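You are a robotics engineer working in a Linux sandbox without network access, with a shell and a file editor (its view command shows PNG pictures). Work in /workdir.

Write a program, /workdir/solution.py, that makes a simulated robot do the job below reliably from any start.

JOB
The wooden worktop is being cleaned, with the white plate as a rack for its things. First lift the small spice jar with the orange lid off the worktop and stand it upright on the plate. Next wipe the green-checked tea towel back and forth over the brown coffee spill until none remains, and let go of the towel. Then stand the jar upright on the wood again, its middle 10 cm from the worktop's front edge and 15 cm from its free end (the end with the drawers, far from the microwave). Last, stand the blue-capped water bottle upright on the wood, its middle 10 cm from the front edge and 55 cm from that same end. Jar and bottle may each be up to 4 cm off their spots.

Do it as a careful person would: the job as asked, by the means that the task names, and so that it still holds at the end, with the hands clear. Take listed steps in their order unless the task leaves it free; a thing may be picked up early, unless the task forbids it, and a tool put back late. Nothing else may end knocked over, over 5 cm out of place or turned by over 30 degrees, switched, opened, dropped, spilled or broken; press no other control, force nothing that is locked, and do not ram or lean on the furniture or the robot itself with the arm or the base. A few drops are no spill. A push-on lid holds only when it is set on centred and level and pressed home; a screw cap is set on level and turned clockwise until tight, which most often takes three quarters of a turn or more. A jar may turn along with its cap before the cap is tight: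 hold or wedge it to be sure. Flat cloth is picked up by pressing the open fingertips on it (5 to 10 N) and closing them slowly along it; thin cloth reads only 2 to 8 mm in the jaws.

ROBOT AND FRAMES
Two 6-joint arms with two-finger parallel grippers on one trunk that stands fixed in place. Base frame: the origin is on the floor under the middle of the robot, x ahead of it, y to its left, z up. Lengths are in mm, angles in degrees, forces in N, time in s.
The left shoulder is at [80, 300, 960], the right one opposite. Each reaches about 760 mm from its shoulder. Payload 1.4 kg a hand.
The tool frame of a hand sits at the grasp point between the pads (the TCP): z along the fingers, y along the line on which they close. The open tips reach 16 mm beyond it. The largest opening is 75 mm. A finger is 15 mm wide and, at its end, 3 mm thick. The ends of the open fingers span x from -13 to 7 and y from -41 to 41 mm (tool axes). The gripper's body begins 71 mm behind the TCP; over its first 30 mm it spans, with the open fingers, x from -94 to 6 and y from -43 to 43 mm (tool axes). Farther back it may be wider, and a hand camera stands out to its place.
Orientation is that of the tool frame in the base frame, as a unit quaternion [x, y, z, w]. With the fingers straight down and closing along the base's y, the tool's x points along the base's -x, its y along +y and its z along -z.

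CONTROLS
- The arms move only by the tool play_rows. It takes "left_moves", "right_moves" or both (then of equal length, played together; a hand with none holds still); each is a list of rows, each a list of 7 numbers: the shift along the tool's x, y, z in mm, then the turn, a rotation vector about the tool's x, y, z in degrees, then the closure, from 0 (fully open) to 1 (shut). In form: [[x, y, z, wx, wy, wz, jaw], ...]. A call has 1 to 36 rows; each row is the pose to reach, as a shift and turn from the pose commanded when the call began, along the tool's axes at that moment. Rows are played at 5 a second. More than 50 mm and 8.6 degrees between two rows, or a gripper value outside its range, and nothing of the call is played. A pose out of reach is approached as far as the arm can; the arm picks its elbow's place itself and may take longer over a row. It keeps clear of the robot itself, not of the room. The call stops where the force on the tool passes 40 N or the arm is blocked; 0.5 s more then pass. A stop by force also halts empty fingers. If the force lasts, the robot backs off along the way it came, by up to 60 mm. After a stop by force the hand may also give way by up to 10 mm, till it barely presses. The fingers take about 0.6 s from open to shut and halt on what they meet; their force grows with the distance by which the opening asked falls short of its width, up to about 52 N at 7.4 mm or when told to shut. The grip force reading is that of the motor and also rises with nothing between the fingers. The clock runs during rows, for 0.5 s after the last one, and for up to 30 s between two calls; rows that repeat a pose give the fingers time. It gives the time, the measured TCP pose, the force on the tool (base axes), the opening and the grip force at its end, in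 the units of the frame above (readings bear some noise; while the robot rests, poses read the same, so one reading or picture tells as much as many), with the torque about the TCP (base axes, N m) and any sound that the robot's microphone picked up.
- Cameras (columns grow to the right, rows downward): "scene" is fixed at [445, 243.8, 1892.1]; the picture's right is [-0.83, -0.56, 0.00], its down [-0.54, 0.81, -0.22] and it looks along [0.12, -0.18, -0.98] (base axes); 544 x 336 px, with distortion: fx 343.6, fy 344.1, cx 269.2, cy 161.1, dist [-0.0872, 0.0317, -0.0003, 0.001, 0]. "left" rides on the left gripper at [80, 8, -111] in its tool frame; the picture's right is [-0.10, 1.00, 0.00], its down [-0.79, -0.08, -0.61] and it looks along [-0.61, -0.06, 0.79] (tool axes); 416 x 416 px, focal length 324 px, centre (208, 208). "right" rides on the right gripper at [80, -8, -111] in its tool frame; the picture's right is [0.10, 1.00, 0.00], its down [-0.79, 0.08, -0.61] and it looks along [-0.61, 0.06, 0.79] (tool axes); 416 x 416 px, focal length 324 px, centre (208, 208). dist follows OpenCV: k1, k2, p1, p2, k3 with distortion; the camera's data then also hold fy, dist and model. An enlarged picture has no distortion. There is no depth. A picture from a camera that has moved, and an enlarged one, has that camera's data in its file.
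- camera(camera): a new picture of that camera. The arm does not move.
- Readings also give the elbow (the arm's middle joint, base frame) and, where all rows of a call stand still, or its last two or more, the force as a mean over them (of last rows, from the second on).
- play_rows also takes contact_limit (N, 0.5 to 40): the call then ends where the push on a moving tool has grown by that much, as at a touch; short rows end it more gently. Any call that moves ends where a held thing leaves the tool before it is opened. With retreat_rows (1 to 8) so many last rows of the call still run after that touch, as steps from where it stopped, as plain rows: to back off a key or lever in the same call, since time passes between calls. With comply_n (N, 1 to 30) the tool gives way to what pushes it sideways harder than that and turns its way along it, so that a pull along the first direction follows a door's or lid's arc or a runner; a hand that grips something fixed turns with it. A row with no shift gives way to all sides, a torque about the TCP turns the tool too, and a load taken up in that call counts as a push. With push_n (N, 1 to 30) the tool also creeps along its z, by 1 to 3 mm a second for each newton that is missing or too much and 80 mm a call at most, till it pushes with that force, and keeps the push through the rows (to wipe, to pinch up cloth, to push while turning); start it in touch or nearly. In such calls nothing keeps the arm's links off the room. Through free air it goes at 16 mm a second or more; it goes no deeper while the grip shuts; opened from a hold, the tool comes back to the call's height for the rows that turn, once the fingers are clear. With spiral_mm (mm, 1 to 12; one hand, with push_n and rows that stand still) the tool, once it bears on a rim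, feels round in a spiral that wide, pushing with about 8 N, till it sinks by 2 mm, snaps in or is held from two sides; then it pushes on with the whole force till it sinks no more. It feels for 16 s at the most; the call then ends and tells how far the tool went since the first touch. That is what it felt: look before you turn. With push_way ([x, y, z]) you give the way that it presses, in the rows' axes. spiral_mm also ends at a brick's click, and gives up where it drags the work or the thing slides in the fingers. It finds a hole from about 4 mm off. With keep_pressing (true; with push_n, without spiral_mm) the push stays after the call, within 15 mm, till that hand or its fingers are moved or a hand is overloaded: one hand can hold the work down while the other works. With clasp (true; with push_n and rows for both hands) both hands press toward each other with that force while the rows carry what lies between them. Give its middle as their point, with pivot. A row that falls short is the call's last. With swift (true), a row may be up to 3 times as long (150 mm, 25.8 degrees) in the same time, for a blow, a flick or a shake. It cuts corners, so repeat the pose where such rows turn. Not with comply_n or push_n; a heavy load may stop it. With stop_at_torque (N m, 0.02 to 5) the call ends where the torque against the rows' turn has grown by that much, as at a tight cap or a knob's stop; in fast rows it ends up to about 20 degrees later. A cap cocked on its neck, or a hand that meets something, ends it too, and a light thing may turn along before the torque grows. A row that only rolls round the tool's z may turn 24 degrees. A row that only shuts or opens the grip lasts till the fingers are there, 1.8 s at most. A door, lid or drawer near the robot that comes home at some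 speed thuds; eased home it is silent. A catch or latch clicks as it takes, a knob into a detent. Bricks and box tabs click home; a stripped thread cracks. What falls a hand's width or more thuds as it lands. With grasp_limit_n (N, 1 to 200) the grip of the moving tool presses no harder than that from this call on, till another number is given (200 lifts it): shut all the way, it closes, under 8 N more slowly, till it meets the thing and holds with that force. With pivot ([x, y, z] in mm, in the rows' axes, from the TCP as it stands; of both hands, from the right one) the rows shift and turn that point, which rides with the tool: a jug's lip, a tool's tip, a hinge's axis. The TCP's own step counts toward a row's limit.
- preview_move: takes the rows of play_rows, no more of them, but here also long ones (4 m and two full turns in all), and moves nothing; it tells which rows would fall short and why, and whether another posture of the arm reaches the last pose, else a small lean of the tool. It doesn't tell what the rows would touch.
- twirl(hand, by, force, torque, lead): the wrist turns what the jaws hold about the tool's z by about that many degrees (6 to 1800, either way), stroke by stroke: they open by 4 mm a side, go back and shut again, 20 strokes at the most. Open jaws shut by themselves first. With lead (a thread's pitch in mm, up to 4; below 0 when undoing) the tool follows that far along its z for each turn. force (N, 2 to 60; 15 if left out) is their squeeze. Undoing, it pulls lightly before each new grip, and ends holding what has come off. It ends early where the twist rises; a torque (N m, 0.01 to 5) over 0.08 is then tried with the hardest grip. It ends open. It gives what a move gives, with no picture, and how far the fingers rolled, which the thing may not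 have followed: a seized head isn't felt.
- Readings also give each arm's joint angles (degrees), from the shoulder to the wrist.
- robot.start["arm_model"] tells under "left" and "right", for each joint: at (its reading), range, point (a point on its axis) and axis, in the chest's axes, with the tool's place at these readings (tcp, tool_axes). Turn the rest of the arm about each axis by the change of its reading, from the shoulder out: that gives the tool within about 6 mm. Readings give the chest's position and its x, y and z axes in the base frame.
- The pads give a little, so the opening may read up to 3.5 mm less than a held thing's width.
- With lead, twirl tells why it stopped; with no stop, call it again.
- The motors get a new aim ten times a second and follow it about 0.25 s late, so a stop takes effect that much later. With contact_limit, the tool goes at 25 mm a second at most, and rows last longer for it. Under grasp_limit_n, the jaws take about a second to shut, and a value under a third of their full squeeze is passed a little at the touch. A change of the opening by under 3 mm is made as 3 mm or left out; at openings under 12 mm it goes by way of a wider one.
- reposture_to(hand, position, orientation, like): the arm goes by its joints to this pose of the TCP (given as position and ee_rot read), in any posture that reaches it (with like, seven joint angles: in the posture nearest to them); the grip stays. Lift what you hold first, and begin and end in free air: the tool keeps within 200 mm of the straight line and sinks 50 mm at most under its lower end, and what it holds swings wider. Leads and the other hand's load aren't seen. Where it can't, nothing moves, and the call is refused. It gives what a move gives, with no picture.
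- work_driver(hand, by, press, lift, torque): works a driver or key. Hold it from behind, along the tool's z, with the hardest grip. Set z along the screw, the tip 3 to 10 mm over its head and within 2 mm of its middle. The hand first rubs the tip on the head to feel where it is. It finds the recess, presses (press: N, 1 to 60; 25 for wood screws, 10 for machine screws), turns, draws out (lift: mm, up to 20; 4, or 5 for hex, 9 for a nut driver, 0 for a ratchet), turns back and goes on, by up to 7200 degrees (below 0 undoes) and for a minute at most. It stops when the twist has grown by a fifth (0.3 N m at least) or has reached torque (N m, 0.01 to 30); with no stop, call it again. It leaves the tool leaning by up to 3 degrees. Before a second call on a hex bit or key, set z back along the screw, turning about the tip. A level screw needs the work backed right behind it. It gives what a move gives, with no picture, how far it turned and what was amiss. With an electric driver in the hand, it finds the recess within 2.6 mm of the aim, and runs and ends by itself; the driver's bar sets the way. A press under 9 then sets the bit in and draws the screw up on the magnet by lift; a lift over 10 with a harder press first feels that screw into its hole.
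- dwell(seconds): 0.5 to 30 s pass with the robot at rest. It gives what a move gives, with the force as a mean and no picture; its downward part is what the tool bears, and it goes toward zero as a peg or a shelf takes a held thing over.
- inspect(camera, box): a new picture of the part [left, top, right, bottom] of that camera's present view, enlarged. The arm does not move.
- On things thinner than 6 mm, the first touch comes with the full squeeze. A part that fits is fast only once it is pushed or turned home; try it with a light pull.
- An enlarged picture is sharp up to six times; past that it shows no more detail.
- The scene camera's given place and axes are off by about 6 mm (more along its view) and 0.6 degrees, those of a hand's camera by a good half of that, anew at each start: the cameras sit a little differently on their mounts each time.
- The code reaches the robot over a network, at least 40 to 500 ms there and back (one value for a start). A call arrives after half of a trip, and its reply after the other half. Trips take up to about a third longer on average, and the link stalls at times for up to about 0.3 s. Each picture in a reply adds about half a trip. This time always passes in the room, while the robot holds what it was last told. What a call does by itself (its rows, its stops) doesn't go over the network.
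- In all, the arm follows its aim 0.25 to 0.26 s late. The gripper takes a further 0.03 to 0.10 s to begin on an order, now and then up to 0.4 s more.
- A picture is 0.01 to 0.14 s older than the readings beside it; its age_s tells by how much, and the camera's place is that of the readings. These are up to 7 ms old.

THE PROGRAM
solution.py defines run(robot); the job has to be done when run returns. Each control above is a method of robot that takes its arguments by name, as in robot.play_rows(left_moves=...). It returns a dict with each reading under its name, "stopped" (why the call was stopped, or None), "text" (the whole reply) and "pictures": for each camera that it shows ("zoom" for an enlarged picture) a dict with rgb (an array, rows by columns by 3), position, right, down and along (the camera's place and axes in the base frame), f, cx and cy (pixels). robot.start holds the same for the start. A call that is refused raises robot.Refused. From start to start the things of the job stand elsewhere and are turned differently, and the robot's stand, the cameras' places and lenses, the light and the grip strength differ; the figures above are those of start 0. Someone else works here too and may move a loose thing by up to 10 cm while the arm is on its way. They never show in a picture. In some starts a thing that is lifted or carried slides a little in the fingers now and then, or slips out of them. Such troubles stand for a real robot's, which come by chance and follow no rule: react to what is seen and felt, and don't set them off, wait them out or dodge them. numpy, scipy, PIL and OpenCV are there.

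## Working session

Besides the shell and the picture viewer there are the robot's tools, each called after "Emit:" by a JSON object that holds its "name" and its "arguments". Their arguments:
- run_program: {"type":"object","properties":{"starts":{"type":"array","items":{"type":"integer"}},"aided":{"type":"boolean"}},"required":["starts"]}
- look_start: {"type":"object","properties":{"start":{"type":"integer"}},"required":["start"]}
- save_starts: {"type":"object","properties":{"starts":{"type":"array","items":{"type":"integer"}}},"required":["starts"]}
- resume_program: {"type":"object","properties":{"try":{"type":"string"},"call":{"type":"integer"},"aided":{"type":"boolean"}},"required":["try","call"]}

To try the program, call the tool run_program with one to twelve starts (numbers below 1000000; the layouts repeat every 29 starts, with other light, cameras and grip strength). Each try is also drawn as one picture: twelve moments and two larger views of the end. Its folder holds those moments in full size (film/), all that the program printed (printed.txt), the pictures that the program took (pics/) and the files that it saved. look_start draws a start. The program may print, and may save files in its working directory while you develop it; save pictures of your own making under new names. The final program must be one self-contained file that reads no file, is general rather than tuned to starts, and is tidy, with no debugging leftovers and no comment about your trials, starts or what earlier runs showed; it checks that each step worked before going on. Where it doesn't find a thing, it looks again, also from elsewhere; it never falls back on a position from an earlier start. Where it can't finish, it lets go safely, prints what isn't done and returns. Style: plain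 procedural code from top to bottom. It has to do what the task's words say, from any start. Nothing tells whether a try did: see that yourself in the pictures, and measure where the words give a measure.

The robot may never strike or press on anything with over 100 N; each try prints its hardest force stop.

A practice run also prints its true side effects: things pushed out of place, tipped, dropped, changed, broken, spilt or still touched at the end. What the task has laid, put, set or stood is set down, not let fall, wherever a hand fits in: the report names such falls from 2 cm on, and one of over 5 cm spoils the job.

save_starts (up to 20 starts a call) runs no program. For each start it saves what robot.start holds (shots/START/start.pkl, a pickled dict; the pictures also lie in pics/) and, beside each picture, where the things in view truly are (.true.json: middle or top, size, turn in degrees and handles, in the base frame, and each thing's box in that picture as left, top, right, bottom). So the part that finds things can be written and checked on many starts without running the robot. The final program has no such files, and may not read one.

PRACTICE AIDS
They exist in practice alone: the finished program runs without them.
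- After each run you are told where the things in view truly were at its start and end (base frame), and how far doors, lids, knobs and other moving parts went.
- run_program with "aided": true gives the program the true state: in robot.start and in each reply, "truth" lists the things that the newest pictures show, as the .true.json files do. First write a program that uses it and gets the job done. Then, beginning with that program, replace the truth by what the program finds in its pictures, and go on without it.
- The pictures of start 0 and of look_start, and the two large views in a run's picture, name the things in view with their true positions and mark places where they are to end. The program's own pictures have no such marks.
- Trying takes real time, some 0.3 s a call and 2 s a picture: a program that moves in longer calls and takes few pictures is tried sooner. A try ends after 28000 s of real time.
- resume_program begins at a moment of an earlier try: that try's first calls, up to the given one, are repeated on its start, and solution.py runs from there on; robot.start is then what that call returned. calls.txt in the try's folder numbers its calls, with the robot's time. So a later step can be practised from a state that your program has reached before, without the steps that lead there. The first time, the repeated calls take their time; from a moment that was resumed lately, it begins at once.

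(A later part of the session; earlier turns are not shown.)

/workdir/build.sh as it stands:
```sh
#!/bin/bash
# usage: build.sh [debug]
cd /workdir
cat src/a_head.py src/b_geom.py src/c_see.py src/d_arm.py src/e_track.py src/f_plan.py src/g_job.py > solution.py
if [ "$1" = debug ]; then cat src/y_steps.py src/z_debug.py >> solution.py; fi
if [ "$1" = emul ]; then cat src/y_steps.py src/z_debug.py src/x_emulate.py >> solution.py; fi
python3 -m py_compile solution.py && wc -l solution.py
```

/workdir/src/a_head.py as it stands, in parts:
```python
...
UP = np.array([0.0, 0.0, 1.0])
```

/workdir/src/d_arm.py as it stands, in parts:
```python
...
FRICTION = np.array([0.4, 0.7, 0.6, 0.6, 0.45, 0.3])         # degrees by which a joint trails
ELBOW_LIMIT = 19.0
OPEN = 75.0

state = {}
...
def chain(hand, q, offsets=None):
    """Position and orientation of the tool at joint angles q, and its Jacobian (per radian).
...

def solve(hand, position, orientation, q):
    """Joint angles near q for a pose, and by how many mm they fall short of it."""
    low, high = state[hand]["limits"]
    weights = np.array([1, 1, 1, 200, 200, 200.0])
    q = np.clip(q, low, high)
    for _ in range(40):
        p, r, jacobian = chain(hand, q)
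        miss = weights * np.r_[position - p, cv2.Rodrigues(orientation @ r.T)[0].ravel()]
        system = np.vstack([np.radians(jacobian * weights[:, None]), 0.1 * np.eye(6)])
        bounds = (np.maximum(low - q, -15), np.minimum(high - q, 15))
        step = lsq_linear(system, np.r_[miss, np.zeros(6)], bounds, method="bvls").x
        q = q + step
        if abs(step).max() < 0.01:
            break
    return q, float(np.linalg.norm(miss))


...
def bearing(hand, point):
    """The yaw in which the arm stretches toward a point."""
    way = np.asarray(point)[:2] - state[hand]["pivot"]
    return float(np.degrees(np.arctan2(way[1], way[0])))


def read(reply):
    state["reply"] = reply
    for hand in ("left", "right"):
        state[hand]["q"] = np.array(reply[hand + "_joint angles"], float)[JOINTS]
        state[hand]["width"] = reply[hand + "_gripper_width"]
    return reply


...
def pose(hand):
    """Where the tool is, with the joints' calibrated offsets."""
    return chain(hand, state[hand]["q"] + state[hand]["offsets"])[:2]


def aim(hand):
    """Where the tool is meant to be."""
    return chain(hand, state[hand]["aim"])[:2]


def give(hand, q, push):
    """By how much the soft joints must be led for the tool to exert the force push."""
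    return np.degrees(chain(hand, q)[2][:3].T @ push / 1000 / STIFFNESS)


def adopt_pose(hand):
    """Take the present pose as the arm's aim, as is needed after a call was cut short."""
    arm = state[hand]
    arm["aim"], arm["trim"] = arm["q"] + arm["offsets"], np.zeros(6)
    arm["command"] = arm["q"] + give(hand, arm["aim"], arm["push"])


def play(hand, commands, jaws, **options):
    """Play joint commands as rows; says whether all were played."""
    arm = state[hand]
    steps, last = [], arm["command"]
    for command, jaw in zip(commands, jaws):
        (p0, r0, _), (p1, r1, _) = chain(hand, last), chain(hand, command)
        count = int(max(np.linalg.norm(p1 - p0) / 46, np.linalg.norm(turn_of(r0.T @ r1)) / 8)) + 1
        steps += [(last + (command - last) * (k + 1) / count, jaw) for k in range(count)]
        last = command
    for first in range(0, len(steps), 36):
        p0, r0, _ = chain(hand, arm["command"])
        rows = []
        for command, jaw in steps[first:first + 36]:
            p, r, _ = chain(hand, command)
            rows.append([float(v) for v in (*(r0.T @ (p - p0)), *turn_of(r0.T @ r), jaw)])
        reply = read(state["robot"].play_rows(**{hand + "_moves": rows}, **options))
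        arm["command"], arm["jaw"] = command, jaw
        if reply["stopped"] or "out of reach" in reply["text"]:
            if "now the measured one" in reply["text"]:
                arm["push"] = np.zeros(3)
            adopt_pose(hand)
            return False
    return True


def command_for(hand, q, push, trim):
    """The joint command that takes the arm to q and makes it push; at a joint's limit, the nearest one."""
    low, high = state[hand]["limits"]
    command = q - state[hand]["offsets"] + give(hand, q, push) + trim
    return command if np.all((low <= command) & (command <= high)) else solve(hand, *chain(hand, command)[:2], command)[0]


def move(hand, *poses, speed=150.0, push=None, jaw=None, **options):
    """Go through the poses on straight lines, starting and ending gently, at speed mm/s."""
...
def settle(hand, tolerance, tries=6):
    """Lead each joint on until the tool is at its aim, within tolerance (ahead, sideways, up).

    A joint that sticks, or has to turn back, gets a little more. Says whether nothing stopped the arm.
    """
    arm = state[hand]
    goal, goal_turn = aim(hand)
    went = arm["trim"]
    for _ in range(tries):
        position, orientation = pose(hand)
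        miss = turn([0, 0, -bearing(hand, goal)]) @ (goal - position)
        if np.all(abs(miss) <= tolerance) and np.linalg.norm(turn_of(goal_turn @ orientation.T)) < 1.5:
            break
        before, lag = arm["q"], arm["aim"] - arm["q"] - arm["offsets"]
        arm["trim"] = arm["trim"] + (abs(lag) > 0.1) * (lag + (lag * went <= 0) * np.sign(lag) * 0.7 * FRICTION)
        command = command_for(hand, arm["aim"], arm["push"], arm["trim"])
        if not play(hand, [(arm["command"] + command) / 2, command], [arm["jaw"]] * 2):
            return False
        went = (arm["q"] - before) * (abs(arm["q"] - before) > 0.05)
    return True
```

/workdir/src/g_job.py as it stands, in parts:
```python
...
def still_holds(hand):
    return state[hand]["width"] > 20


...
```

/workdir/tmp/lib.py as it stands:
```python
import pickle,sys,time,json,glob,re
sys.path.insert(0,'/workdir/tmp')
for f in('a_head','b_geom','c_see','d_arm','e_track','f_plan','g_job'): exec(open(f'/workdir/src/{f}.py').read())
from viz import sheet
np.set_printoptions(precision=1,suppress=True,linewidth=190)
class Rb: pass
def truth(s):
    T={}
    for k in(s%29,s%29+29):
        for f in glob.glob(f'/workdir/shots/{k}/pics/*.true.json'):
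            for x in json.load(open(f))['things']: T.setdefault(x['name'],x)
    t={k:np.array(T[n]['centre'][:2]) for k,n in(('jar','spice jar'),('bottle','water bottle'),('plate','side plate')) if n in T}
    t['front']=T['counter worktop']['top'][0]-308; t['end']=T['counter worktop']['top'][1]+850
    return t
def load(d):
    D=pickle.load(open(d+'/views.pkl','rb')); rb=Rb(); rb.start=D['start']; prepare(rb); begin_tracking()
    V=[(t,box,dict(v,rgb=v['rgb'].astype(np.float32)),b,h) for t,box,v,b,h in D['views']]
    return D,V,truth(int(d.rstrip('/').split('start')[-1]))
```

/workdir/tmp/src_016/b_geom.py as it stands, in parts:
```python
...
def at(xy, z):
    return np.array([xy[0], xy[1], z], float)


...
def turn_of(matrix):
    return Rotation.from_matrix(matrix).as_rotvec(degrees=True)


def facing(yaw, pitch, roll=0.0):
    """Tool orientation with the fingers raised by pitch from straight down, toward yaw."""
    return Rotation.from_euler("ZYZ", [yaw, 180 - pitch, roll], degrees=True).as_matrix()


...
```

View /workdir/runs/017_start45/film.png

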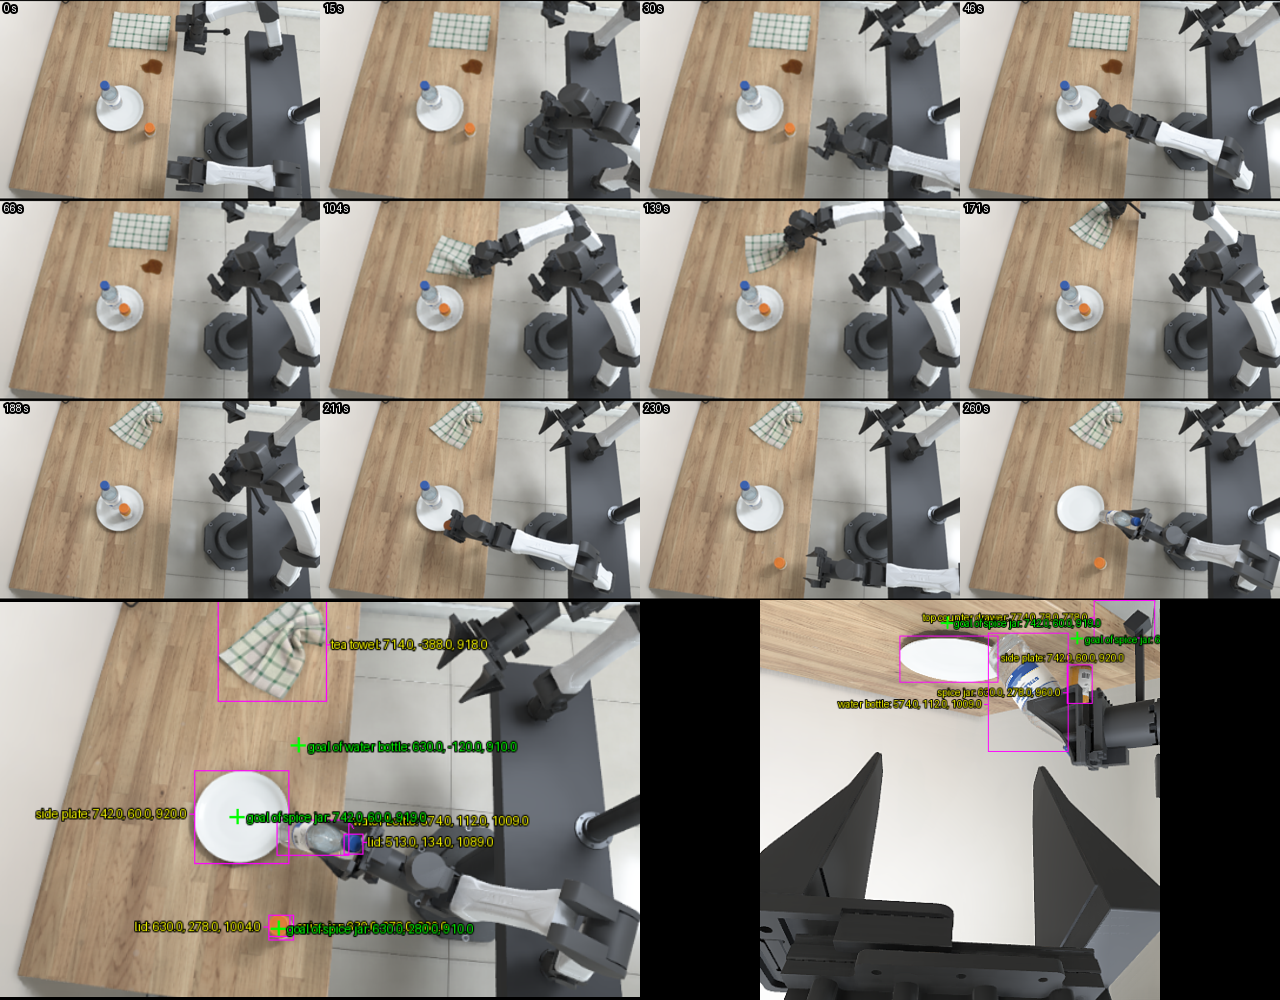

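```bash
cd /workdir && grep -n "> bring bottle" -A42 runs/017_start42/log.txt | grep -v "look \(right\|left\)" | cut -c1-170 | head -64
```

```text
250: 285.1 > bring bottle {'hand': 'left', 'yaw': -20.8, 'pitch': 88, 'grip_height': 124} 
251- 285.1 > carry bottle {'hand': 'left', 'yaw': -20.8, 'pitch': 88, 'grip_height': 124} 
252- 287.7    mv l True aim [ 744.2   39.8 1071.3] err [ 1.9  1.7 -1.1] [-0.2 -0.1  0.2] F [-3.6, 0.9, -7.4] w 56.3 21.8  
253- 287.7    mv l True aim [ 744.2   39.8 1071.3] err [ 1.9  1.7 -1.1] [-0.2 -0.1  0.2] F [-3.6, 0.9, -7.4] w 56.3 21.8  
254- 287.7    slide 0
255- 287.7    look scene ['jar'] [635.8 279. ] [744.3  39.9] [721.5  60.8] [3.5 3.7 3.8] 
256- 291.3    !! time: 291.3 | left_position: [718.8, -0.9, 1141.4] | left_ee_rot: [0.138, 0.641, -0.171, 0.735] | left_force: [-7.1, 3.6, -2.3] | left_moment: [-0.06, -0
257- 291.3    mv l False aim [ 714.4   -1.6 1147.9] err [0. 0. 0.] [0. 0. 0.] F [-7.1, 3.6, -2.3] w 20.5 0.0 stopped in row 6 (left hand): the held thing left the tool; t
258- 291.3 < carry False
259- 291.3 > carry bottle {'hand': 'left', 'yaw': -20.8, 'pitch': 88, 'grip_height': 124} 
260- 293.7    mv l True aim [ 714.4   -1.6 1169.8] err [-8.1  4.9 56.7] [-3.9 -8.4  0.1] F [-8.1, 3.4, -5.4] w 0.0 17.0  
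261- 297.9    mv l True aim [ 714.4   -1.6 1169.8] err [ 0.7 -1.5 -5. ] [ 0.1  0.4 -0. ] F [9.9, -4.3, 2.0] w 0.0 16.8  
262- 297.9 < carry False
263- 297.9 < bring None
264- 297.9 > set_down
265- 300.2    mv l True aim [ 714.4   -1.6 1163.8] err [  1.6  -3.6 -19. ] [ 0.7  1.9 -0.2] F [-4.0, 1.7, -1.7] w 0.0 17.5  
266- 302.2    mv l None aim [ 714.4   -1.6 1163.8] err [  1.5  -3.5 -20.7] [ 1.   2.2 -0.2] F [-0.2, 0.4, -0.6] w 75.0 0.0  
267- 305.1    mv l True aim [ 608.4   47.7 1198.9] err [ 0.8 -1.4 -9.9] [ 0.6  1.3 -0.1] F [5.6, -2.6, 2.1] w 75.0 0.1  
268- 305.1 < set_down None
269- 305.1 > search bottle
270- 305.1    look scene ['bottle', 'jar'] [636.  278.5] [738.2  25.8] [721.3  60.2] [3.4 6.  3.8] 
273- 305.1 < search None
274- 305.1 > plan_grasp bottle [ 633.2 -121.3]
275- 305.1 < plan_grasp {'hand': 'left', 'yaw': -22.0, 'pitch': 80, 'grip_height': 120}
276- 307.4    mv r True aim [ 360. -170. 1150.] err [-2.9  1.6  0.3] [ 0.3 -0.2  0.4] F [-1.3, 0.0, -0.1] w 74.6 0.1  
277- 307.4 > pick_up bottle {'hand': 'left', 'yaw': -22.0, 'pitch': 80, 'grip_height': 120} 0
278- 309.3    mv l True aim [ 567.8   95.1 1090.6] err [-1.1  2.3 -7.3] [0.6 1.1 0.4] F [7.2, -3.1, 2.1] w 75.0 0.1  
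280- 311.8    mv l True aim [ 629.    71.7 1071.1] err [ 0.   3.8 -5.7] [0.6 0.8 0.4] F [-6.9, 1.1, -2.2] w 75.0 0.1  
282- 314.0    mv l True aim [ 673.4   53.7 1056.1] err [-0.7  3.6 -5.9] [0.5 0.8 0.5] F [-11.9, 4.9, -2.0] w 75.0 0.1  
283- 315.1    mv l True aim [ 673.4   53.7 1056.1] err [-0.1  0.2 -1.4] [0.2 0.5 0.1] F [-5.4, 1.9, -1.6] w 75.0 0.1  
285- 316.8    mv l True aim [ 674.    52.3 1056.1] err [-0.1  0.7 -1.4] [ 0.1  0.4 -0. ] F [-6.0, 1.8, -1.3] w 75.0 0.1  
286- 316.8    mv l True aim [ 674.    52.3 1056.1] err [-0.1  0.7 -1.4] [ 0.1  0.4 -0. ] F [-6.0, 1.8, -1.3] w 75.0 0.1  
288- 319.3    mv l True aim [ 735.6   27.  1036. ] err [-1.2 -0.4 -5.5] [ 0.3  0.8 -0.1] F [-15.2, 5.9, -2.9] w 75.0 0.1  
289- 320.4    mv l True aim [ 735.6   27.  1036. ] err [ 1.  -1.2 -1.6] [ 0.1  0.2 -0.1] F [7.6, -2.9, 1.9] w 75.0 0.1  
290- 322.9    mv l None aim [ 735.6   27.  1036. ] err [ 2.  -0.2 -5.4] [0.4 0.2 0.3] F [-9.7, 4.8, -0.3] w 55.7 22.0  
291- 322.9 < pick_up True
292: 322.9 > bring bottle {'hand': 'left', 'yaw': -22.0, 'pitch': 80, 'grip_height': 120} 
293- 322.9 > carry bottle {'hand': 'left', 'yaw': -22.0, 'pitch': 80, 'grip_height': 120} 
294- 325.4    mv l True aim [ 734.    27.6 1063. ] err [ 0.4 -0.   3.4] [-0.1 -0.5  0.2] F [-5.9, 3.3, -3.6] w 55.7 22.2  
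295- 325.4    mv l True aim [ 734.    27.6 1063. ] err [ 0.4 -0.   3.4] [-0.1 -0.5  0.2] F [-5.9, 3.3, -3.6] w 55.7 22.2  
296- 325.4    slide 42
297- 325.4 < carry False
298- 325.4 < bring None
299- 325.4 > set_down
300- 327.4    !! time: 327.4 | left_position: [736.4, 31.1, 1134.1] | left_ee_rot: [0.126, 0.696, -0.137, 0.693] | left_force: [-0.2, -1.0, -0.2] | left_moment: [0.03, 0.
301- 327.4    mv l False aim [ 733.9   31.4 1140.2] err [0. 0. 0.] [0. 0. 0.] F [-0.2, -1.0, -0.2] w 21.7 0.1 stopped in row 1 (left hand): the held thing left the tool; 
302- 328.6    mv l True aim [ 733.9   31.4 1139.2] err [ -1.8  -4.4 -12.1] [ 0.8  1.7 -0.3] F [3.1, -1.3, 1.2] w 0.0 44.2  
303- 331.5    mv l None aim [ 733.9   31.4 1139.2] err [-0.8 -2.   1.2] [-0.1 -0.6 -0.1] F [-1.4, 0.9, -1.3] w 75.0 0.0  
304- 334.4    mv l True aim [ 625.    74.4 1174.3] err [  0.7  -1.  -10. ] [ 0.5  1.2 -0.2] F [5.1, -1.4, 0.5] w 75.0 0.0  
305- 334.4 < set_down None
306- 334.4 > search bottle
307- 334.4    look scene ['bottle', 'jar'] [636.1 278.2] [747.6  39. ] [721.2  60.1] [3.3 6.  3.7] 
310- 334.4 < search None
311- 334.4 > plan_grasp bottle [ 633.2 -121.3]
312- 334.4 < plan_grasp {'hand': 'left', 'yaw': -20.8, 'pitch': 88, 'grip_height': 124}
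313- 336.8    mv r True aim [ 360. -170. 1150.] err [-2.8  1.6  0.2] [ 0.4 -0.2  0.4] F [-0.1, -0.7, -0.2] w 74.6 0.0  
314- 336.8 > pick_up bottle {'hand': 'left', 'yaw': -20.8, 'pitch': 88, 'grip_height': 124} 0
315- 338.5    mv l True aim [ 577.7  103.7 1094.6] err [-1.1 -1.4 -7.6] [ 0.5  1.1 -0.2] F [4.7, -2.5, 0.7] w 75.0 0.1  
317- 340.9    mv l True aim [ 638.6   80.8 1075.1] err [-0.9 -1.9 -6.7] [ 0.4  1.  -0.2] F [-8.5, 2.9, -1.1] w 75.0 0.1  
319- 343.1    mv l True aim [ 685.6   63.3 1060.1] err [-1.7 -1.1 -8.1] [ 0.5  1.  -0.2] F [-8.2, 2.3, -0.2] w 75.0 0.1  
320- 344.2    mv l True aim [ 685.6   63.3 1060.1] err [-0.3 -0.3 -1.8] [ 0.4  0.5 -0.1] F [-0.6, -0.5, -0.5] w 75.0 0.1  
322- 345.8    mv l True aim [ 685.2   63.7 1060.1] err [ 0.6 -0.4 -1.7] [0.3 0.5 0. ] F [1.6, -1.2, 0.3] w 75.0 0.1  
323- 345.8    mv l True aim [ 685.2   63.7 1060.1] err [ 0.6 -0.4 -1.7] [0.3 0.5 0. ] F [1.6, -1.2, 0.3] w 75.0 0.1  
325- 348.3    mv l True aim [ 747.5   40.2 1040. ] err [-0.8  0.5 -8. ] [0.4 0.9 0.1] F [-9.9, 2.9, -0.7] w 75.0 0.1  
```

```bash
cd /workdir && cat > tmp/simset.py <<'EOF'
# toy arm: joints follow the command with friction and load sag
exec(open('tmp/lib.py').read())
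if len(sys.argv)>1: exec(open(sys.argv[1]).read())
D,V,T=load('runs/017_start45'); arm=state['left']; arm['offsets']=np.array([.2,.3,.3,-1.2,2.7,1.7])
def trial(xy,load,fr,verbose=False):
    R=facing(bearing('left',xy),94); q,_=solve('left',at(xy,1044),R,np.array([0,25,80,20,90,0.]))
    arm.update(q=q-arm['offsets'],push=np.zeros(3)); adopt_pose('left'); far=[0]
    def toy(hand,commands,jaws,**o):
        for c in commands:
            far[0]=max(far[0],np.linalg.norm(chain(hand,c)[0]-aim(hand)[0]))
            rest=c+give(hand,arm['q'],-load*UP); arm['q']=np.clip(arm['q'],rest-fr*FRICTION,rest+fr*FRICTION); arm['command']=c
        return True
    globals()['play']=toy; errs=[]
    for k in range(3):
        move('left',(at(xy,1077+k),R),speed=25,push=5*UP); far[0]=0; settle('left',(10,10,4),tries=4); errs.append((pose('left')[0]-aim('left')[0])[2])
        if verbose: print('trim',arm['trim'],'err',pose('left')[0]-aim('left')[0],'farthest command %.0f'%far[0])
    return max(abs(np.array(errs))),far[0],abs(arm['trim']).max()
trial(np.array([775.8,43]),5.5,1.8,True)
X=np.array([trial(np.array([x,43.]),l,f) for x in(700,750,765,772,775,778) for l in(4.5,5.5,6.5) for f in(1,1.5,2)])
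print('z error mean %.1f max %.1f; farthest command %.0f; largest trim %.1f'%(X[:,0].mean(),*X.max(0)))
EOF
python3 tmp/simset.py
```

```text
trim [ 0.  -0.2 -3.9  0.   0.   0. ] err [-1.   0.3 -1.7] farthest command 117
trim [ 0.  -0.3 -3.9  0.1  0.   0. ] err [-1.   0.4 -0.8] farthest command 0
trim [ 0.  -0.3 -3.9  0.1  0.   0. ] err [-1.1  0.4 -0.1] farthest command 0
z error mean 16.9 max 292.8; farthest command 904; largest trim 300.8
```

```bash
cd /workdir && python3 - <<'EOF'
p='src/d_arm.py'; s=open(p).read()
s=s.replace('''ELBOW_LIMIT = 19.0
''','''MOST_TRIM = 3.0                                              # degrees by which a joint is led at most
ELBOW_LIMIT = 19.0
''')
s=s.replace('''def solve(hand, position, orientation, q):
    """Joint angles near q for a pose, and by how many mm they fall short of it."""
    low, high = state[hand]["limits"]
''','''def solve(hand, position, orientation, q, limits=None):
    """Joint angles near q for a pose, and by how many mm they fall short of it."""
    low, high = state[hand]["limits"] if limits is None else limits
''')
s=s.replace('''        state[hand]["width"] = reply[hand + "_gripper_width"]
''','''        state[hand].update(width=reply[hand + "_gripper_width"], squeeze=reply[hand + "_grip_force"])
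''')
old=s[s.index('def play(hand'):s.index('    for first in range(0, len(steps), 36):')]
new='''def steps_between(hand, first, last):
    """Joint commands that lead from first to last in steps that a row can take."""
    (p0, r0, _), (p1, r1, _) = chain(hand, first), chain(hand, last)
    if np.linalg.norm(p1 - p0) < 46 and np.linalg.norm(turn_of(r0.T @ r1)) < 7.5:
        return [last]
    return steps_between(hand, first, (first + last) / 2) + steps_between(hand, (first + last) / 2, last)


def play(hand, commands, jaws, **options):
    """Play joint commands as rows; says whether all were played."""
    arm = state[hand]
    steps = [(step, jaw) for before, command, jaw in zip([arm["command"], *commands], commands, jaws)
             for step in steps_between(hand, before, command)]
'''
s=s.replace(old,new)
old=s[s.index('        before, lag = arm["q"], arm["aim"]'):s.index('        command = command_for(hand, arm["aim"], arm["push"], arm["trim"])')]
new='''        before, now = arm["q"], arm["q"] + arm["offsets"]
        room = np.clip(arm["limits"] - arm["command"], -MOST_TRIM - arm["trim"], MOST_TRIM - arm["trim"])
        lag = solve(hand, goal, goal_turn, now, now + room + [[-0.01], [0.01]])[0] - now
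        arm["trim"] = arm["trim"] + (abs(lag) > 0.1) * (lag + (lag * went <= 0) * np.sign(lag) * 0.7 * FRICTION)
'''
s=s.replace(old,new)
open(p,'w').write(s)
p='src/g_job.py'; s=open(p).read()
s=s.replace('''    return state[hand]["width"] > 20
''','''    return state[hand]["width"] > 20 and state[hand]["squeeze"] > 5
''')
open(p,'w').write(s)
EOF
python3 tmp/simset.py; sed -n '/^def settle/,$p' src/d_arm.py; grep -h "mv l" runs/01[67]*/log.txt | grep -E " w (5[0-9]|4[0-9]|3[0-9])\." | awk '{for(i=1;i<=NF;i++) if($i=="w") print $(i+2)}' | sort -n | uniq -c | head -5
```

```text
trim [ 0.  -1.8 -0.6 -1.8  0.   0. ] err [-0.8  0.3 -1.7] farthest command 117
trim [ 0.  -1.7 -0.6 -1.6  0.   0. ] err [-0.6  0.2 -2.6] farthest command 0
trim [ 0.  -1.6 -0.6 -1.5  0.   0. ] err [-0.4  0.2 -3.6] farthest command 0
z error mean 2.4 max 5.9; farthest command 136; largest trim 3.4
def settle(hand, tolerance, tries=6):
    """Lead each joint on until the tool is at its aim, within tolerance (ahead, sideways, up).

    A joint that sticks, or has to turn back, gets a little more. Says whether nothing stopped the arm.
    """
    arm = state[hand]
    goal, goal_turn = aim(hand)
    went = arm["trim"]
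    for _ in range(tries):
        position, orientation = pose(hand)
        miss = turn([0, 0, -bearing(hand, goal)]) @ (goal - position)
        if np.all(abs(miss) <= tolerance) and np.linalg.norm(turn_of(goal_turn @ orientation.T)) < 1.5:
            break
        before, now = arm["q"], arm["q"] + arm["offsets"]
        room = np.clip(arm["limits"] - arm["command"], -MOST_TRIM - arm["trim"], MOST_TRIM - arm["trim"])
        lag = solve(hand, goal, goal_turn, now, now + room + [[-0.01], [0.01]])[0] - now
        arm["trim"] = arm["trim"] + (abs(lag) > 0.1) * (lag + (lag * went <= 0) * np.sign(lag) * 0.7 * FRICTION)
        command = command_for(hand, arm["aim"], arm["push"], arm["trim"])
        if not play(hand, [(arm["command"] + command) / 2, command], [arm["jaw"]] * 2):
            return False
        went = (arm["q"] - before) * (abs(arm["q"] - before) > 0.05)
    return True
      1 0.1
      1 8.1
      1 20.9
      7 21.2
      1 21.3
```

```bash
cd /workdir && sed -i 's/state\[hand\]\["squeeze"\] > 5/state[hand]["squeeze"] > 12/' src/g_job.py && ./build.sh debug
```

```text
1317 solution.py
```

Emit:
{"name": "run_program", "arguments": {"starts": [74,96,93,87,48,49,50,51,52,53,54,55]}}

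```text
start 74: the program ran to its end; ended at 320 s after 218 calls; force stops 0; side effects: none; picture: runs/018_start74/film.png
truly, at the start (base frame, mm): spice jar middle [607.0, 148.0, 960.0], turned -175.0 degrees; side plate middle [745.0, 60.0, 920.0], turned 0.0 degrees; tea towel middle [710.0, -334.0, 913.0], its own corners [[569.0, -436.0, 911.0], [575.0, -434.0, 913.0], [575.0, -434.0, 915.0], [571.0, -427.0, 917.0]], 26% lying open; counter worktop top [838.0, -420.0, 910.0], turned -90.0 degrees; water bottle middle [770.0, 40.0, 1023.0], turned 0.0 degrees; lid middle [607.0, 148.0, 1004.0], turned -175.0 degrees
truly, at the end (base frame, mm): spice jar middle [632.0, 273.0, 960.0], turned -162.0 degrees; side plate middle [745.0, 60.0, 920.0], turned 0.0 degrees; tea towel middle [709.0, -376.0, 918.0], its own corners [[674.0, -532.0, 911.0], [671.0, -525.0, 913.0], [667.0, -530.0, 915.0], [660.0, -529.0, 917.0]], 20% lying open; counter worktop top [838.0, -420.0, 910.0], turned -90.0 degrees; water bottle middle [633.0, -136.0, 1016.0], turned -17.0 degrees; lid middle [632.0, 273.0, 1004.0], turned -162.0 degrees; lid middle [633.0, -136.0, 1120.0], turned -17.0 degrees
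truly, parts that move: top counter drawer slides from 0 (shut) to 475 (open) mm: 0 at the start, 0 to 0 on the way, 0 at the end; microwave door turns from 0 (shut) to 100 (open) degrees: 0 at the start, 0 to 0 on the way, 0 at the end; left counter cupboard door turns from 0 (shut) to 94 (open) degrees: 0 at the start, 0 to 0 on the way, 0 at the end; second counter drawer slides from 0 (shut) to 475 (open) mm: 0 at the start, 0 to 0 on the way, 0 at the end
front/end [533.7 420.9] [636.7 273.1] [ 637.7 -135.8] [751.1  59.5]

start 96: the program ran to its end; ended at 288 s after 205 calls; force stops 0; side effects: none; picture: runs/018_start96/film.png
truly, at the start (base frame, mm): spice jar middle [645.0, 263.0, 960.0], turned 119.0 degrees; side plate middle [761.0, 110.0, 920.0], turned 0.0 degrees; tea towel middle [710.0, -284.0, 913.0], its own corners [[569.0, -386.0, 911.0], [575.0, -384.0, 913.0], [575.0, -384.0, 915.0], [571.0, -377.0, 917.0]], 26% lying open; counter worktop top [838.0, -370.0, 910.0], turned -90.0 degrees; water bottle middle [786.0, 90.0, 1023.0], turned 0.0 degrees; lid middle [645.0, 263.0, 1004.0], turned 119.0 degrees; top counter drawer middle [774.0, 128.0, 778.0], slid to 0.0 (shut 0.0, open 475.0); left counter cupboard door middle [577.0, -454.0, 510.0], turned to 0.0 degrees (shut 0.0, open 94.0)
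truly, at the end (base frame, mm): spice jar middle [631.0, 328.0, 960.0], turned 125.0 degrees; side plate middle [761.0, 110.0, 920.0], turned 0.0 degrees; tea towel middle [718.0, -334.0, 918.0], its own corners [[686.0, -494.0, 911.0], [690.0, -488.0, 913.0], [688.0, -490.0, 915.0], [680.0, -487.0, 917.0]], 20% lying open; counter worktop top [838.0, -370.0, 910.0], turned -90.0 degrees; water bottle middle [628.0, -72.0, 1016.0], turned -17.0 degrees; lid middle [631.0, 328.0, 1004.0], turned 125.0 degrees; lid middle [628.0, -72.0, 1120.0], turned -17.0 degrees
truly, parts that move: top counter drawer slides from 0 (shut) to 475 (open) mm: 0 at the start, 0 to 0 on the way, 0 at the end; left counter cupboard door turns from 0 (shut) to 94 (open) degrees: 0 at the start, 0 to 0 on the way, 0 at the end; second counter drawer slides from 0 (shut) to 475 (open) mm: 0 at the start, 0 to 0 on the way, 0 at the end; microwave door turns from 0 (shut) to 100 (open) degrees: 0 at the start, 0 to 0 on the way, 0 at the end
front/end [534.9 479.4] [636.4 331.7] [632.  -69.7] [768.4 113.2]

start 93: the program ran to its end; ended at 404 s after 212 calls; force stops 0; side effects: none; picture: runs/018_start93/film.png
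truly, at the start (base frame, mm): spice jar middle [688.0, 253.0, 960.0], turned 20.0 degrees; side plate middle [774.0, 110.0, 920.0], turned 0.0 degrees; tea towel middle [710.0, -284.0, 913.0], its own corners [[569.0, -386.0, 911.0], [575.0, -384.0, 913.0], [575.0, -384.0, 915.0], [571.0, -377.0, 917.0]], 26% lying open; counter worktop top [838.0, -370.0, 910.0], turned -90.0 degrees; water bottle middle [799.0, 90.0, 1023.0], turned 0.0 degrees; lid middle [688.0, 253.0, 1004.0], turned 20.0 degrees; top counter drawer middle [774.0, 128.0, 778.0], slid to 0.0 (shut 0.0, open 475.0); left counter cupboard door middle [577.0, -454.0, 510.0], turned to 0.0 degrees (shut 0.0, open 94.0)
truly, at the end (base frame, mm): spice jar middle [637.0, 335.0, 960.0], turned 28.0 degrees; side plate middle [775.0, 110.0, 920.0], turned 0.0 degrees; tea towel middle [695.0, -312.0, 919.0], its own corners [[575.0, -406.0, 911.0], [579.0, -402.0, 913.0], [579.0, -405.0, 915.0], [574.0, -395.0, 916.0]], 19% lying open; counter worktop top [838.0, -370.0, 910.0], turned -90.0 degrees; water bottle middle [642.0, -77.0, 1016.0], turned -18.0 degrees; lid middle [637.0, 335.0, 1004.0], turned 28.0 degrees; lid middle [642.0, -77.0, 1120.0], turned -17.0 degrees
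truly, parts that move: top counter drawer slides from 0 (shut) to 475 (open) mm: 0 at the start, 0 to 0 on the way, 0 at the end; left counter cupboard door turns from 0 (shut) to 94 (open) degrees: 0 at the start, 0 to 0 on the way, 0 at the end; second counter drawer slides from 0 (shut) to 475 (open) mm: 0 at the start, 0 to 0 on the way, 0 at the end; microwave door turns from 0 (shut) to 100 (open) degrees: 0 at the start, 0 to 0 on the way, 0 at the end
slide 357.9 bottle 5
front/end [538.  483.6] [643.3 337.9] [648.1 -74.9] [783.3 111.7]

start 87: the program ran to its end; ended at 342 s after 204 calls; force stops 0; side effects: none; picture: runs/018_start87/film.png
truly, at the start (base frame, mm): spice jar middle [583.0, 183.0, 960.0], turned 92.0 degrees; side plate middle [762.0, 110.0, 920.0], turned 0.0 degrees; tea towel middle [710.0, -284.0, 913.0], its own corners [[569.0, -386.0, 911.0], [575.0, -384.0, 913.0], [575.0, -384.0, 915.0], [571.0, -377.0, 917.0]], 26% lying open; counter worktop top [838.0, -370.0, 910.0], turned -90.0 degrees; water bottle middle [787.0, 90.0, 1023.0], turned 0.0 degrees; lid middle [583.0, 183.0, 1004.0], turned 92.0 degrees; top counter drawer middle [774.0, 128.0, 778.0], slid to 0.0 (shut 0.0, open 475.0); left counter cupboard door middle [577.0, -454.0, 510.0], turned to 0.0 degrees (shut 0.0, open 94.0)
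truly, at the end (base frame, mm): spice jar middle [634.0, 332.0, 960.0], turned 107.0 degrees; side plate middle [762.0, 110.0, 920.0], turned 0.0 degrees; tea towel middle [715.0, -338.0, 919.0], its own corners [[659.0, -489.0, 911.0], [665.0, -486.0, 913.0], [663.0, -489.0, 914.0], [655.0, -486.0, 917.0]], 19% lying open; counter worktop top [838.0, -370.0, 910.0], turned -90.0 degrees; water bottle middle [633.0, -72.0, 1016.0], turned -16.0 degrees; lid middle [634.0, 332.0, 1004.0], turned 107.0 degrees; lid middle [633.0, -72.0, 1120.0], turned -17.0 degrees
truly, parts that move: top counter drawer slides from 0 (shut) to 475 (open) mm: 0 at the start, 0 to 0 on the way, 0 at the end; left counter cupboard door turns from 0 (shut) to 94 (open) degrees: 0 at the start, 0 to 0 on the way, 0 at the end; second counter drawer slides from 0 (shut) to 475 (open) mm: 0 at the start, 0 to 0 on the way, 0 at the end; microwave door turns from 0 (shut) to 100 (open) degrees: 0 at the start, 0 to 0 on the way, 0 at the end
front/end [536.7 484.1] [638.7 336.9] [642.4 -68.3] [771.2 114.9]

start 48: the program ran to its end; ended at 291 s after 210 calls; force stops 0; side effects: none; picture: runs/018_start48/film.png
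truly, at the start (base frame, mm): spice jar middle [582.0, 248.0, 960.0], turned -2.0 degrees; side plate middle [713.0, 110.0, 920.0], turned 0.0 degrees; tea towel middle [710.0, -284.0, 913.0], its own corners [[569.0, -386.0, 911.0], [575.0, -384.0, 913.0], [575.0, -384.0, 915.0], [571.0, -377.0, 917.0]], 26% lying open; counter worktop top [838.0, -370.0, 910.0], turned -90.0 degrees; water bottle middle [738.0, 90.0, 1023.0], turned 0.0 degrees; lid middle [582.0, 248.0, 1004.0], turned -2.0 degrees; top counter drawer middle [774.0, 128.0, 778.0], slid to 0.0 (shut 0.0, open 475.0); left counter cupboard door middle [577.0, -454.0, 510.0], turned to 0.0 degrees (shut 0.0, open 94.0)
truly, at the end (base frame, mm): spice jar middle [630.0, 327.0, 960.0], turned 7.0 degrees; side plate middle [713.0, 110.0, 920.0], turned 0.0 degrees; tea towel middle [710.0, -338.0, 918.0], its own corners [[679.0, -495.0, 911.0], [680.0, -492.0, 913.0], [676.0, -491.0, 915.0], [667.0, -487.0, 917.0]], 19% lying open; counter worktop top [838.0, -370.0, 910.0], turned -90.0 degrees; water bottle middle [626.0, -72.0, 1016.0], turned -16.0 degrees; lid middle [630.0, 327.0, 1004.0], turned 7.0 degrees; lid middle [626.0, -72.0, 1120.0], turned -16.0 degrees
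truly, parts that move: top counter drawer slides from 0 (shut) to 475 (open) mm: 0 at the start, 0 to 0 on the way, 0 at the end; left counter cupboard door turns from 0 (shut) to 94 (open) degrees: 0 at the start, 0 to 0 on the way, 0 at the end; second counter drawer slides from 0 (shut) to 475 (open) mm: 0 at the start, 0 to 0 on the way, 0 at the end; microwave door turns from 0 (shut) to 100 (open) degrees: 0 at the start, 0 to 0 on the way, 0 at the end
jump 281.0 left jar [634.9 328. ] [605.8 333. ]
jump 281.0 right jar [603.2 335.5] [641.1 336.1]
front/end [532.1 479. ] [634.6 327.5] [629.4 -69.7] [718.8 110.5]

start 49: the program ran to its end; ended at 356 s after 237 calls; force stops 0; side effects: none; picture: runs/018_start49/film.png
truly, at the start (base frame, mm): spice jar middle [524.0, 310.0, 960.0], turned 7.0 degrees; side plate middle [731.0, 160.0, 920.0], turned 0.0 degrees; tea towel middle [660.0, -234.0, 913.0], its own corners [[519.0, -336.0, 911.0], [525.0, -334.0, 913.0], [525.0, -334.0, 915.0], [521.0, -327.0, 917.0]], 26% lying open; counter worktop top [788.0, -320.0, 910.0], turned -90.0 degrees; water bottle middle [756.0, 140.0, 1023.0], turned 0.0 degrees; lid middle [524.0, 310.0, 1004.0], turned 7.0 degrees; left counter cupboard door middle [527.0, -404.0, 510.0], turned to 0.0 degrees (shut 0.0, open 94.0)
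truly, at the end (base frame, mm): spice jar middle [580.0, 380.0, 960.0], turned 19.0 degrees; side plate middle [731.0, 160.0, 920.0], turned 0.0 degrees; tea towel middle [669.0, -254.0, 919.0], its own corners [[571.0, -357.0, 911.0], [574.0, -350.0, 913.0], [572.0, -352.0, 915.0], [567.0, -351.0, 917.0]], 20% lying open; counter worktop top [788.0, -320.0, 910.0], turned -90.0 degrees; water bottle middle [579.0, -20.0, 1016.0], turned -19.0 degrees; lid middle [580.0, 380.0, 1004.0], turned 19.0 degrees; lid middle [579.0, -20.0, 1120.0], turned -19.0 degrees
truly, parts that move: left counter cupboard door turns from 0 (shut) to 94 (open) degrees: 0 at the start, 0 to 0 on the way, 0 at the end; top counter drawer slides from 0 (shut) to 475 (open) mm: 0 at the start, 0 to 0 on the way, 0 at the end; second counter drawer slides from 0 (shut) to 475 (open) mm: 0 at the start, 0 to 0 on the way, 0 at the end; microwave door turns from 0 (shut) to 100 (open) degrees: 0 at the start, 0 to 0 on the way, 0 at the end
slide 50.2 jar 20
front/end [484.  535.1] [586.9 388.5] [587.7 -14.2] [741.8 168.6]

start 50: the program ran to its end; ended at 286 s after 209 calls; force stops 0; side effects: none; picture: runs/018_start50/film.png
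truly, at the start (base frame, mm): spice jar middle [688.0, 259.0, 960.0], turned -84.0 degrees; side plate middle [712.0, 110.0, 920.0], turned 0.0 degrees; tea towel middle [710.0, -284.0, 913.0], its own corners [[569.0, -386.0, 911.0], [575.0, -384.0, 913.0], [575.0, -384.0, 915.0], [571.0, -377.0, 917.0]], 26% lying open; counter worktop top [838.0, -370.0, 910.0], turned -90.0 degrees; water bottle middle [737.0, 90.0, 1023.0], turned 0.0 degrees; lid middle [688.0, 259.0, 1004.0], turned -84.0 degrees; top counter drawer middle [774.0, 128.0, 778.0], slid to 0.0 (shut 0.0, open 475.0); left counter cupboard door middle [577.0, -454.0, 510.0], turned to 0.0 degrees (shut 0.0, open 94.0)
truly, at the end (base frame, mm): spice jar middle [628.0, 329.0, 960.0], turned -65.0 degrees; side plate middle [712.0, 110.0, 920.0], turned 0.0 degrees; tea towel middle [716.0, -335.0, 917.0], its own corners [[673.0, -495.0, 911.0], [678.0, -490.0, 913.0], [674.0, -492.0, 915.0], [666.0, -488.0, 917.0]], 20% lying open; counter worktop top [838.0, -370.0, 910.0], turned -90.0 degrees; water bottle middle [625.0, -69.0, 1016.0], turned -16.0 degrees; lid middle [628.0, 329.0, 1004.0], turned -65.0 degrees; lid middle [625.0, -69.0, 1120.0], turned -16.0 degrees
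truly, parts that move: top counter drawer slides from 0 (shut) to 475 (open) mm: 0 at the start, 0 to 0 on the way, 0 at the end; left counter cupboard door turns from 0 (shut) to 94 (open) degrees: 0 at the start, 0 to 0 on the way, 0 at the end; second counter drawer slides from 0 (shut) to 475 (open) mm: 0 at the start, 0 to 0 on the way, 0 at the end; microwave door turns from 0 (shut) to 100 (open) degrees: 0 at the start, 0 to 0 on the way, 0 at the end
front/end [533.5 480.3] [633.3 331.9] [629.9 -64.9] [720.3 112.4]

start 51: the program ran to its end; ended at 303 s after 202 calls; force stops 0; side effects: none; picture: runs/018_start51/film.png
truly, at the start (base frame, mm): spice jar middle [550.0, 194.0, 960.0], turned 179.0 degrees; side plate middle [716.0, 110.0, 920.0], turned 0.0 degrees; tea towel middle [660.0, -284.0, 913.0], its own corners [[519.0, -386.0, 911.0], [525.0, -384.0, 913.0], [525.0, -384.0, 915.0], [521.0, -377.0, 917.0]], 26% lying open; counter worktop top [788.0, -370.0, 910.0], turned -90.0 degrees; water bottle middle [741.0, 90.0, 1023.0], turned 0.0 degrees; lid middle [550.0, 194.0, 1004.0], turned 179.0 degrees; top counter drawer middle [724.0, 128.0, 778.0], slid to 0.0 (shut 0.0, open 475.0); left counter cupboard door middle [527.0, -454.0, 510.0], turned to 0.0 degrees (shut 0.0, open 94.0); second counter drawer middle [724.0, 128.0, 634.0], slid to 0.0 (shut 0.0, open 475.0)
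truly, at the end (base frame, mm): spice jar middle [583.0, 329.0, 960.0], turned -164.0 degrees; side plate middle [716.0, 110.0, 920.0], turned 0.0 degrees; tea towel middle [654.0, -331.0, 919.0], its own corners [[655.0, -494.0, 911.0], [653.0, -487.0, 913.0], [652.0, -491.0, 915.0], [641.0, -490.0, 917.0]], 19% lying open; counter worktop top [788.0, -370.0, 910.0], turned -90.0 degrees; water bottle middle [577.0, -68.0, 1016.0], turned -21.0 degrees; lid middle [583.0, 329.0, 1004.0], turned -164.0 degrees; lid middle [577.0, -68.0, 1120.0], turned -21.0 degrees
truly, parts that move: top counter drawer slides from 0 (shut) to 475 (open) mm: 0 at the start, 0 to 0 on the way, 0 at the end; left counter cupboard door turns from 0 (shut) to 94 (open) degrees: 0 at the start, 0 to 0 on the way, 0 at the end; second counter drawer slides from 0 (shut) to 475 (open) mm: 0 at the start, 0 to 0 on the way, 0 at the end; microwave door turns from 0 (shut) to 100 (open) degrees: 0 at the start, 0 to 0 on the way, 0 at the end
front/end [485.  481.1] [588.6 330.5] [582.9 -66.6] [724.  110.6]

start 52: the program ran to its end; ended at 471 s after 307 calls; force stops 0; side effects: spice tipped; picture: runs/018_start52/film.png
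truly, at the start (base frame, mm): spice jar middle [646.0, 204.0, 960.0], turned -3.0 degrees; side plate middle [643.0, 60.0, 920.0], turned 0.0 degrees; tea towel middle [660.0, -334.0, 913.0], its own corners [[519.0, -436.0, 911.0], [525.0, -434.0, 913.0], [525.0, -434.0, 915.0], [521.0, -427.0, 917.0]], 26% lying open; counter worktop top [788.0, -420.0, 910.0], turned -90.0 degrees; water bottle middle [668.0, 40.0, 1023.0], turned 0.0 degrees; lid middle [646.0, 204.0, 1004.0], turned -3.0 degrees; top counter drawer middle [724.0, 78.0, 778.0], slid to 0.0 (shut 0.0, open 475.0); left counter cupboard door middle [527.0, -504.0, 510.0], turned to 0.0 degrees (shut 0.0, open 94.0); lid middle [668.0, 40.0, 1126.0], turned 0.0 degrees
truly, at the end (base frame, mm): spice jar middle [668.0, 88.0, 938.0], turned 70.0 degrees; side plate middle [650.0, 64.0, 920.0], turned -9.0 degrees; tea towel middle [664.0, -372.0, 918.0], its own corners [[660.0, -535.0, 911.0], [660.0, -528.0, 913.0], [658.0, -528.0, 915.0], [647.0, -526.0, 917.0]], 20% lying open; counter worktop top [788.0, -420.0, 910.0], turned -90.0 degrees; water bottle middle [661.0, 23.0, 1023.0], turned 22.0 degrees; lid middle [661.0, 23.0, 1126.0], turned 22.0 degrees
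truly, parts that move: top counter drawer slides from 0 (shut) to 475 (open) mm: 0 at the start, 0 to 0 on the way, 0 at the end; left counter cupboard door turns from 0 (shut) to 94 (open) degrees: 0 at the start, 0 to 0 on the way, 0 at the end; second counter drawer slides from 0 (shut) to 475 (open) mm: 0 at the start, 0 to 0 on the way, 0 at the end; microwave door turns from 0 (shut) to 100 (open) degrees: 0 at the start, 0 to 0 on the way, 0 at the end
!! 231.4 jar stopped in row 8 (left hand): the held thing left the tool; the comman
jump 237.6 scene jar [587.3 139.5] [686.4  93.4]
jump 269.7 scene bottle [671.4  41.6] [664.9  23.7]
Stopped, as the jar could not be brought to its place. Not done: standing the jar on its spot; standing the bottle on its spot; checking that jar and bottle are on their spots
front/end [482.5 427.9] [685.3  90.6] [664.1  24.7] [648.1  61.9]

start 53: the program ran to its end; ended at 293 s after 207 calls; force stops 0; side effects: none; picture: runs/018_start53/film.png
truly, at the start (base frame, mm): spice jar middle [573.0, 268.0, 960.0], turned 134.0 degrees; side plate middle [555.0, 110.0, 920.0], turned 0.0 degrees; tea towel middle [660.0, -284.0, 913.0], its own corners [[519.0, -386.0, 911.0], [525.0, -384.0, 913.0], [525.0, -384.0, 915.0], [521.0, -377.0, 917.0]], 26% lying open; counter worktop top [788.0, -370.0, 910.0], turned -90.0 degrees; water bottle middle [580.0, 90.0, 1023.0], turned 0.0 degrees; lid middle [573.0, 268.0, 1004.0], turned 134.0 degrees; lid middle [580.0, 90.0, 1126.0], turned 0.0 degrees; top counter drawer middle [724.0, 128.0, 778.0], slid to 0.0 (shut 0.0, open 475.0); left counter cupboard door middle [527.0, -454.0, 510.0], turned to 0.0 degrees (shut 0.0, open 94.0); second counter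 drawer middle [724.0, 128.0, 634.0], slid to 0.0 (shut 0.0, open 475.0)
truly, at the end (base frame, mm): spice jar middle [581.0, 330.0, 960.0], turned 139.0 degrees; side plate middle [555.0, 110.0, 920.0], turned 0.0 degrees; tea towel middle [657.0, -339.0, 919.0], its own corners [[631.0, -502.0, 911.0], [628.0, -493.0, 913.0], [626.0, -499.0, 915.0], [616.0, -493.0, 917.0]], 20% lying open; counter worktop top [788.0, -370.0, 910.0], turned -90.0 degrees; water bottle middle [580.0, -73.0, 1016.0], turned -14.0 degrees; lid middle [581.0, 330.0, 1004.0], turned 139.0 degrees; lid middle [580.0, -73.0, 1120.0], turned -14.0 degrees
truly, parts that move: top counter drawer slides from 0 (shut) to 475 (open) mm: 0 at the start, 0 to 0 on the way, 0 at the end; left counter cupboard door turns from 0 (shut) to 94 (open) degrees: 0 at the start, 0 to 0 on the way, 0 at the end; second counter drawer slides from 0 (shut) to 475 (open) mm: 0 at the start, 0 to 0 on the way, 0 at the end; microwave door turns from 0 (shut) to 100 (open) degrees: 0 at the start, 0 to 0 on the way, 0 at the end
front/end [483.4 479.8] [587.3 331.2] [582.2 -71.7] [562.3 111.8]

start 54: the program ran to its end; ended at 327 s after 206 calls; force stops 0; side effects: none; picture: runs/018_start54/film.png
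truly, at the start (base frame, mm): spice jar middle [598.0, 300.0, 960.0], turned 100.0 degrees; side plate middle [768.0, 160.0, 920.0], turned 0.0 degrees; tea towel middle [710.0, -234.0, 913.0], its own corners [[569.0, -336.0, 911.0], [575.0, -334.0, 913.0], [575.0, -334.0, 915.0], [571.0, -327.0, 917.0]], 26% lying open; counter worktop top [838.0, -320.0, 910.0], turned -90.0 degrees; water bottle middle [793.0, 140.0, 1023.0], turned 0.0 degrees; lid middle [598.0, 300.0, 1004.0], turned 100.0 degrees; top counter drawer middle [774.0, 178.0, 778.0], slid to 0.0 (shut 0.0, open 475.0); left counter cupboard door middle [577.0, -404.0, 510.0], turned to 0.0 degrees (shut 0.0, open 94.0)
truly, at the end (base frame, mm): spice jar middle [631.0, 378.0, 960.0], turned 108.0 degrees; side plate middle [768.0, 160.0, 920.0], turned 0.0 degrees; tea towel middle [712.0, -292.0, 918.0], its own corners [[656.0, -442.0, 911.0], [655.0, -438.0, 913.0], [643.0, -440.0, 914.0], [638.0, -433.0, 916.0]], 21% lying open; counter worktop top [838.0, -320.0, 910.0], turned -90.0 degrees; water bottle middle [627.0, -26.0, 1016.0], turned -17.0 degrees; lid middle [631.0, 378.0, 1004.0], turned 108.0 degrees; lid middle [627.0, -26.0, 1120.0], turned -17.0 degrees
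truly, parts that move: top counter drawer slides from 0 (shut) to 475 (open) mm: 0 at the start, 0 to 0 on the way, 0 at the end; left counter cupboard door turns from 0 (shut) to 94 (open) degrees: 0 at the start, 0 to 0 on the way, 0 at the end; second counter drawer slides from 0 (shut) to 475 (open) mm: 0 at the start, 0 to 0 on the way, 0 at the end; microwave door turns from 0 (shut) to 100 (open) degrees: 0 at the start, 0 to 0 on the way, 0 at the end
front/end [529.9 527.9] [632.3 380.8] [632.  -22.6] [772.6 162.9]

start 55: the program ran to its end; ended at 299 s after 203 calls; force stops 0; side effects: none; picture: runs/018_start55/film.png
truly, at the start (base frame, mm): spice jar middle [598.0, 312.0, 960.0], turned 15.0 degrees; side plate middle [630.0, 160.0, 920.0], turned 0.0 degrees; tea towel middle [660.0, -234.0, 913.0], its own corners [[519.0, -336.0, 911.0], [525.0, -334.0, 913.0], [525.0, -334.0, 915.0], [521.0, -327.0, 917.0]], 26% lying open; counter worktop top [788.0, -320.0, 910.0], turned -90.0 degrees; water bottle middle [655.0, 140.0, 1023.0], turned 0.0 degrees; lid middle [598.0, 312.0, 1004.0], turned 15.0 degrees; top counter drawer middle [724.0, 178.0, 778.0], slid to 0.0 (shut 0.0, open 475.0); lid middle [655.0, 140.0, 1126.0], turned 0.0 degrees; left counter cupboard door middle [527.0, -404.0, 510.0], turned to 0.0 degrees (shut 0.0, open 94.0); second counter drawer middle [724.0, 178.0, 634.0], slid to 0.0 (shut 0.0, open 475.0)
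truly, at the end (base frame, mm): spice jar middle [586.0, 382.0, 960.0], turned 34.0 degrees; side plate middle [630.0, 160.0, 920.0], turned 0.0 degrees; tea towel middle [668.0, -290.0, 918.0], its own corners [[624.0, -450.0, 911.0], [610.0, -439.0, 912.0], [602.0, -443.0, 914.0], [594.0, -437.0, 916.0]], 21% lying open; counter worktop top [788.0, -320.0, 910.0], turned -90.0 degrees; water bottle middle [581.0, -19.0, 1016.0], turned -17.0 degrees; lid middle [586.0, 382.0, 1004.0], turned 34.0 degrees; lid middle [581.0, -19.0, 1120.0], turned -17.0 degrees
truly, parts that move: top counter drawer slides from 0 (shut) to 475 (open) mm: 0 at the start, 0 to 0 on the way, 0 at the end; left counter cupboard door turns from 0 (shut) to 94 (open) degrees: 0 at the start, 0 to 0 on the way, 0 at the end; second counter drawer slides from 0 (shut) to 475 (open) mm: 0 at the start, 0 to 0 on the way, 0 at the end; microwave door turns from 0 (shut) to 100 (open) degrees: 0 at the start, 0 to 0 on the way, 0 at the end
front/end [486.6 534.5] [590.1 385.5] [586.3 -14.1] [637.9 163.8]
```

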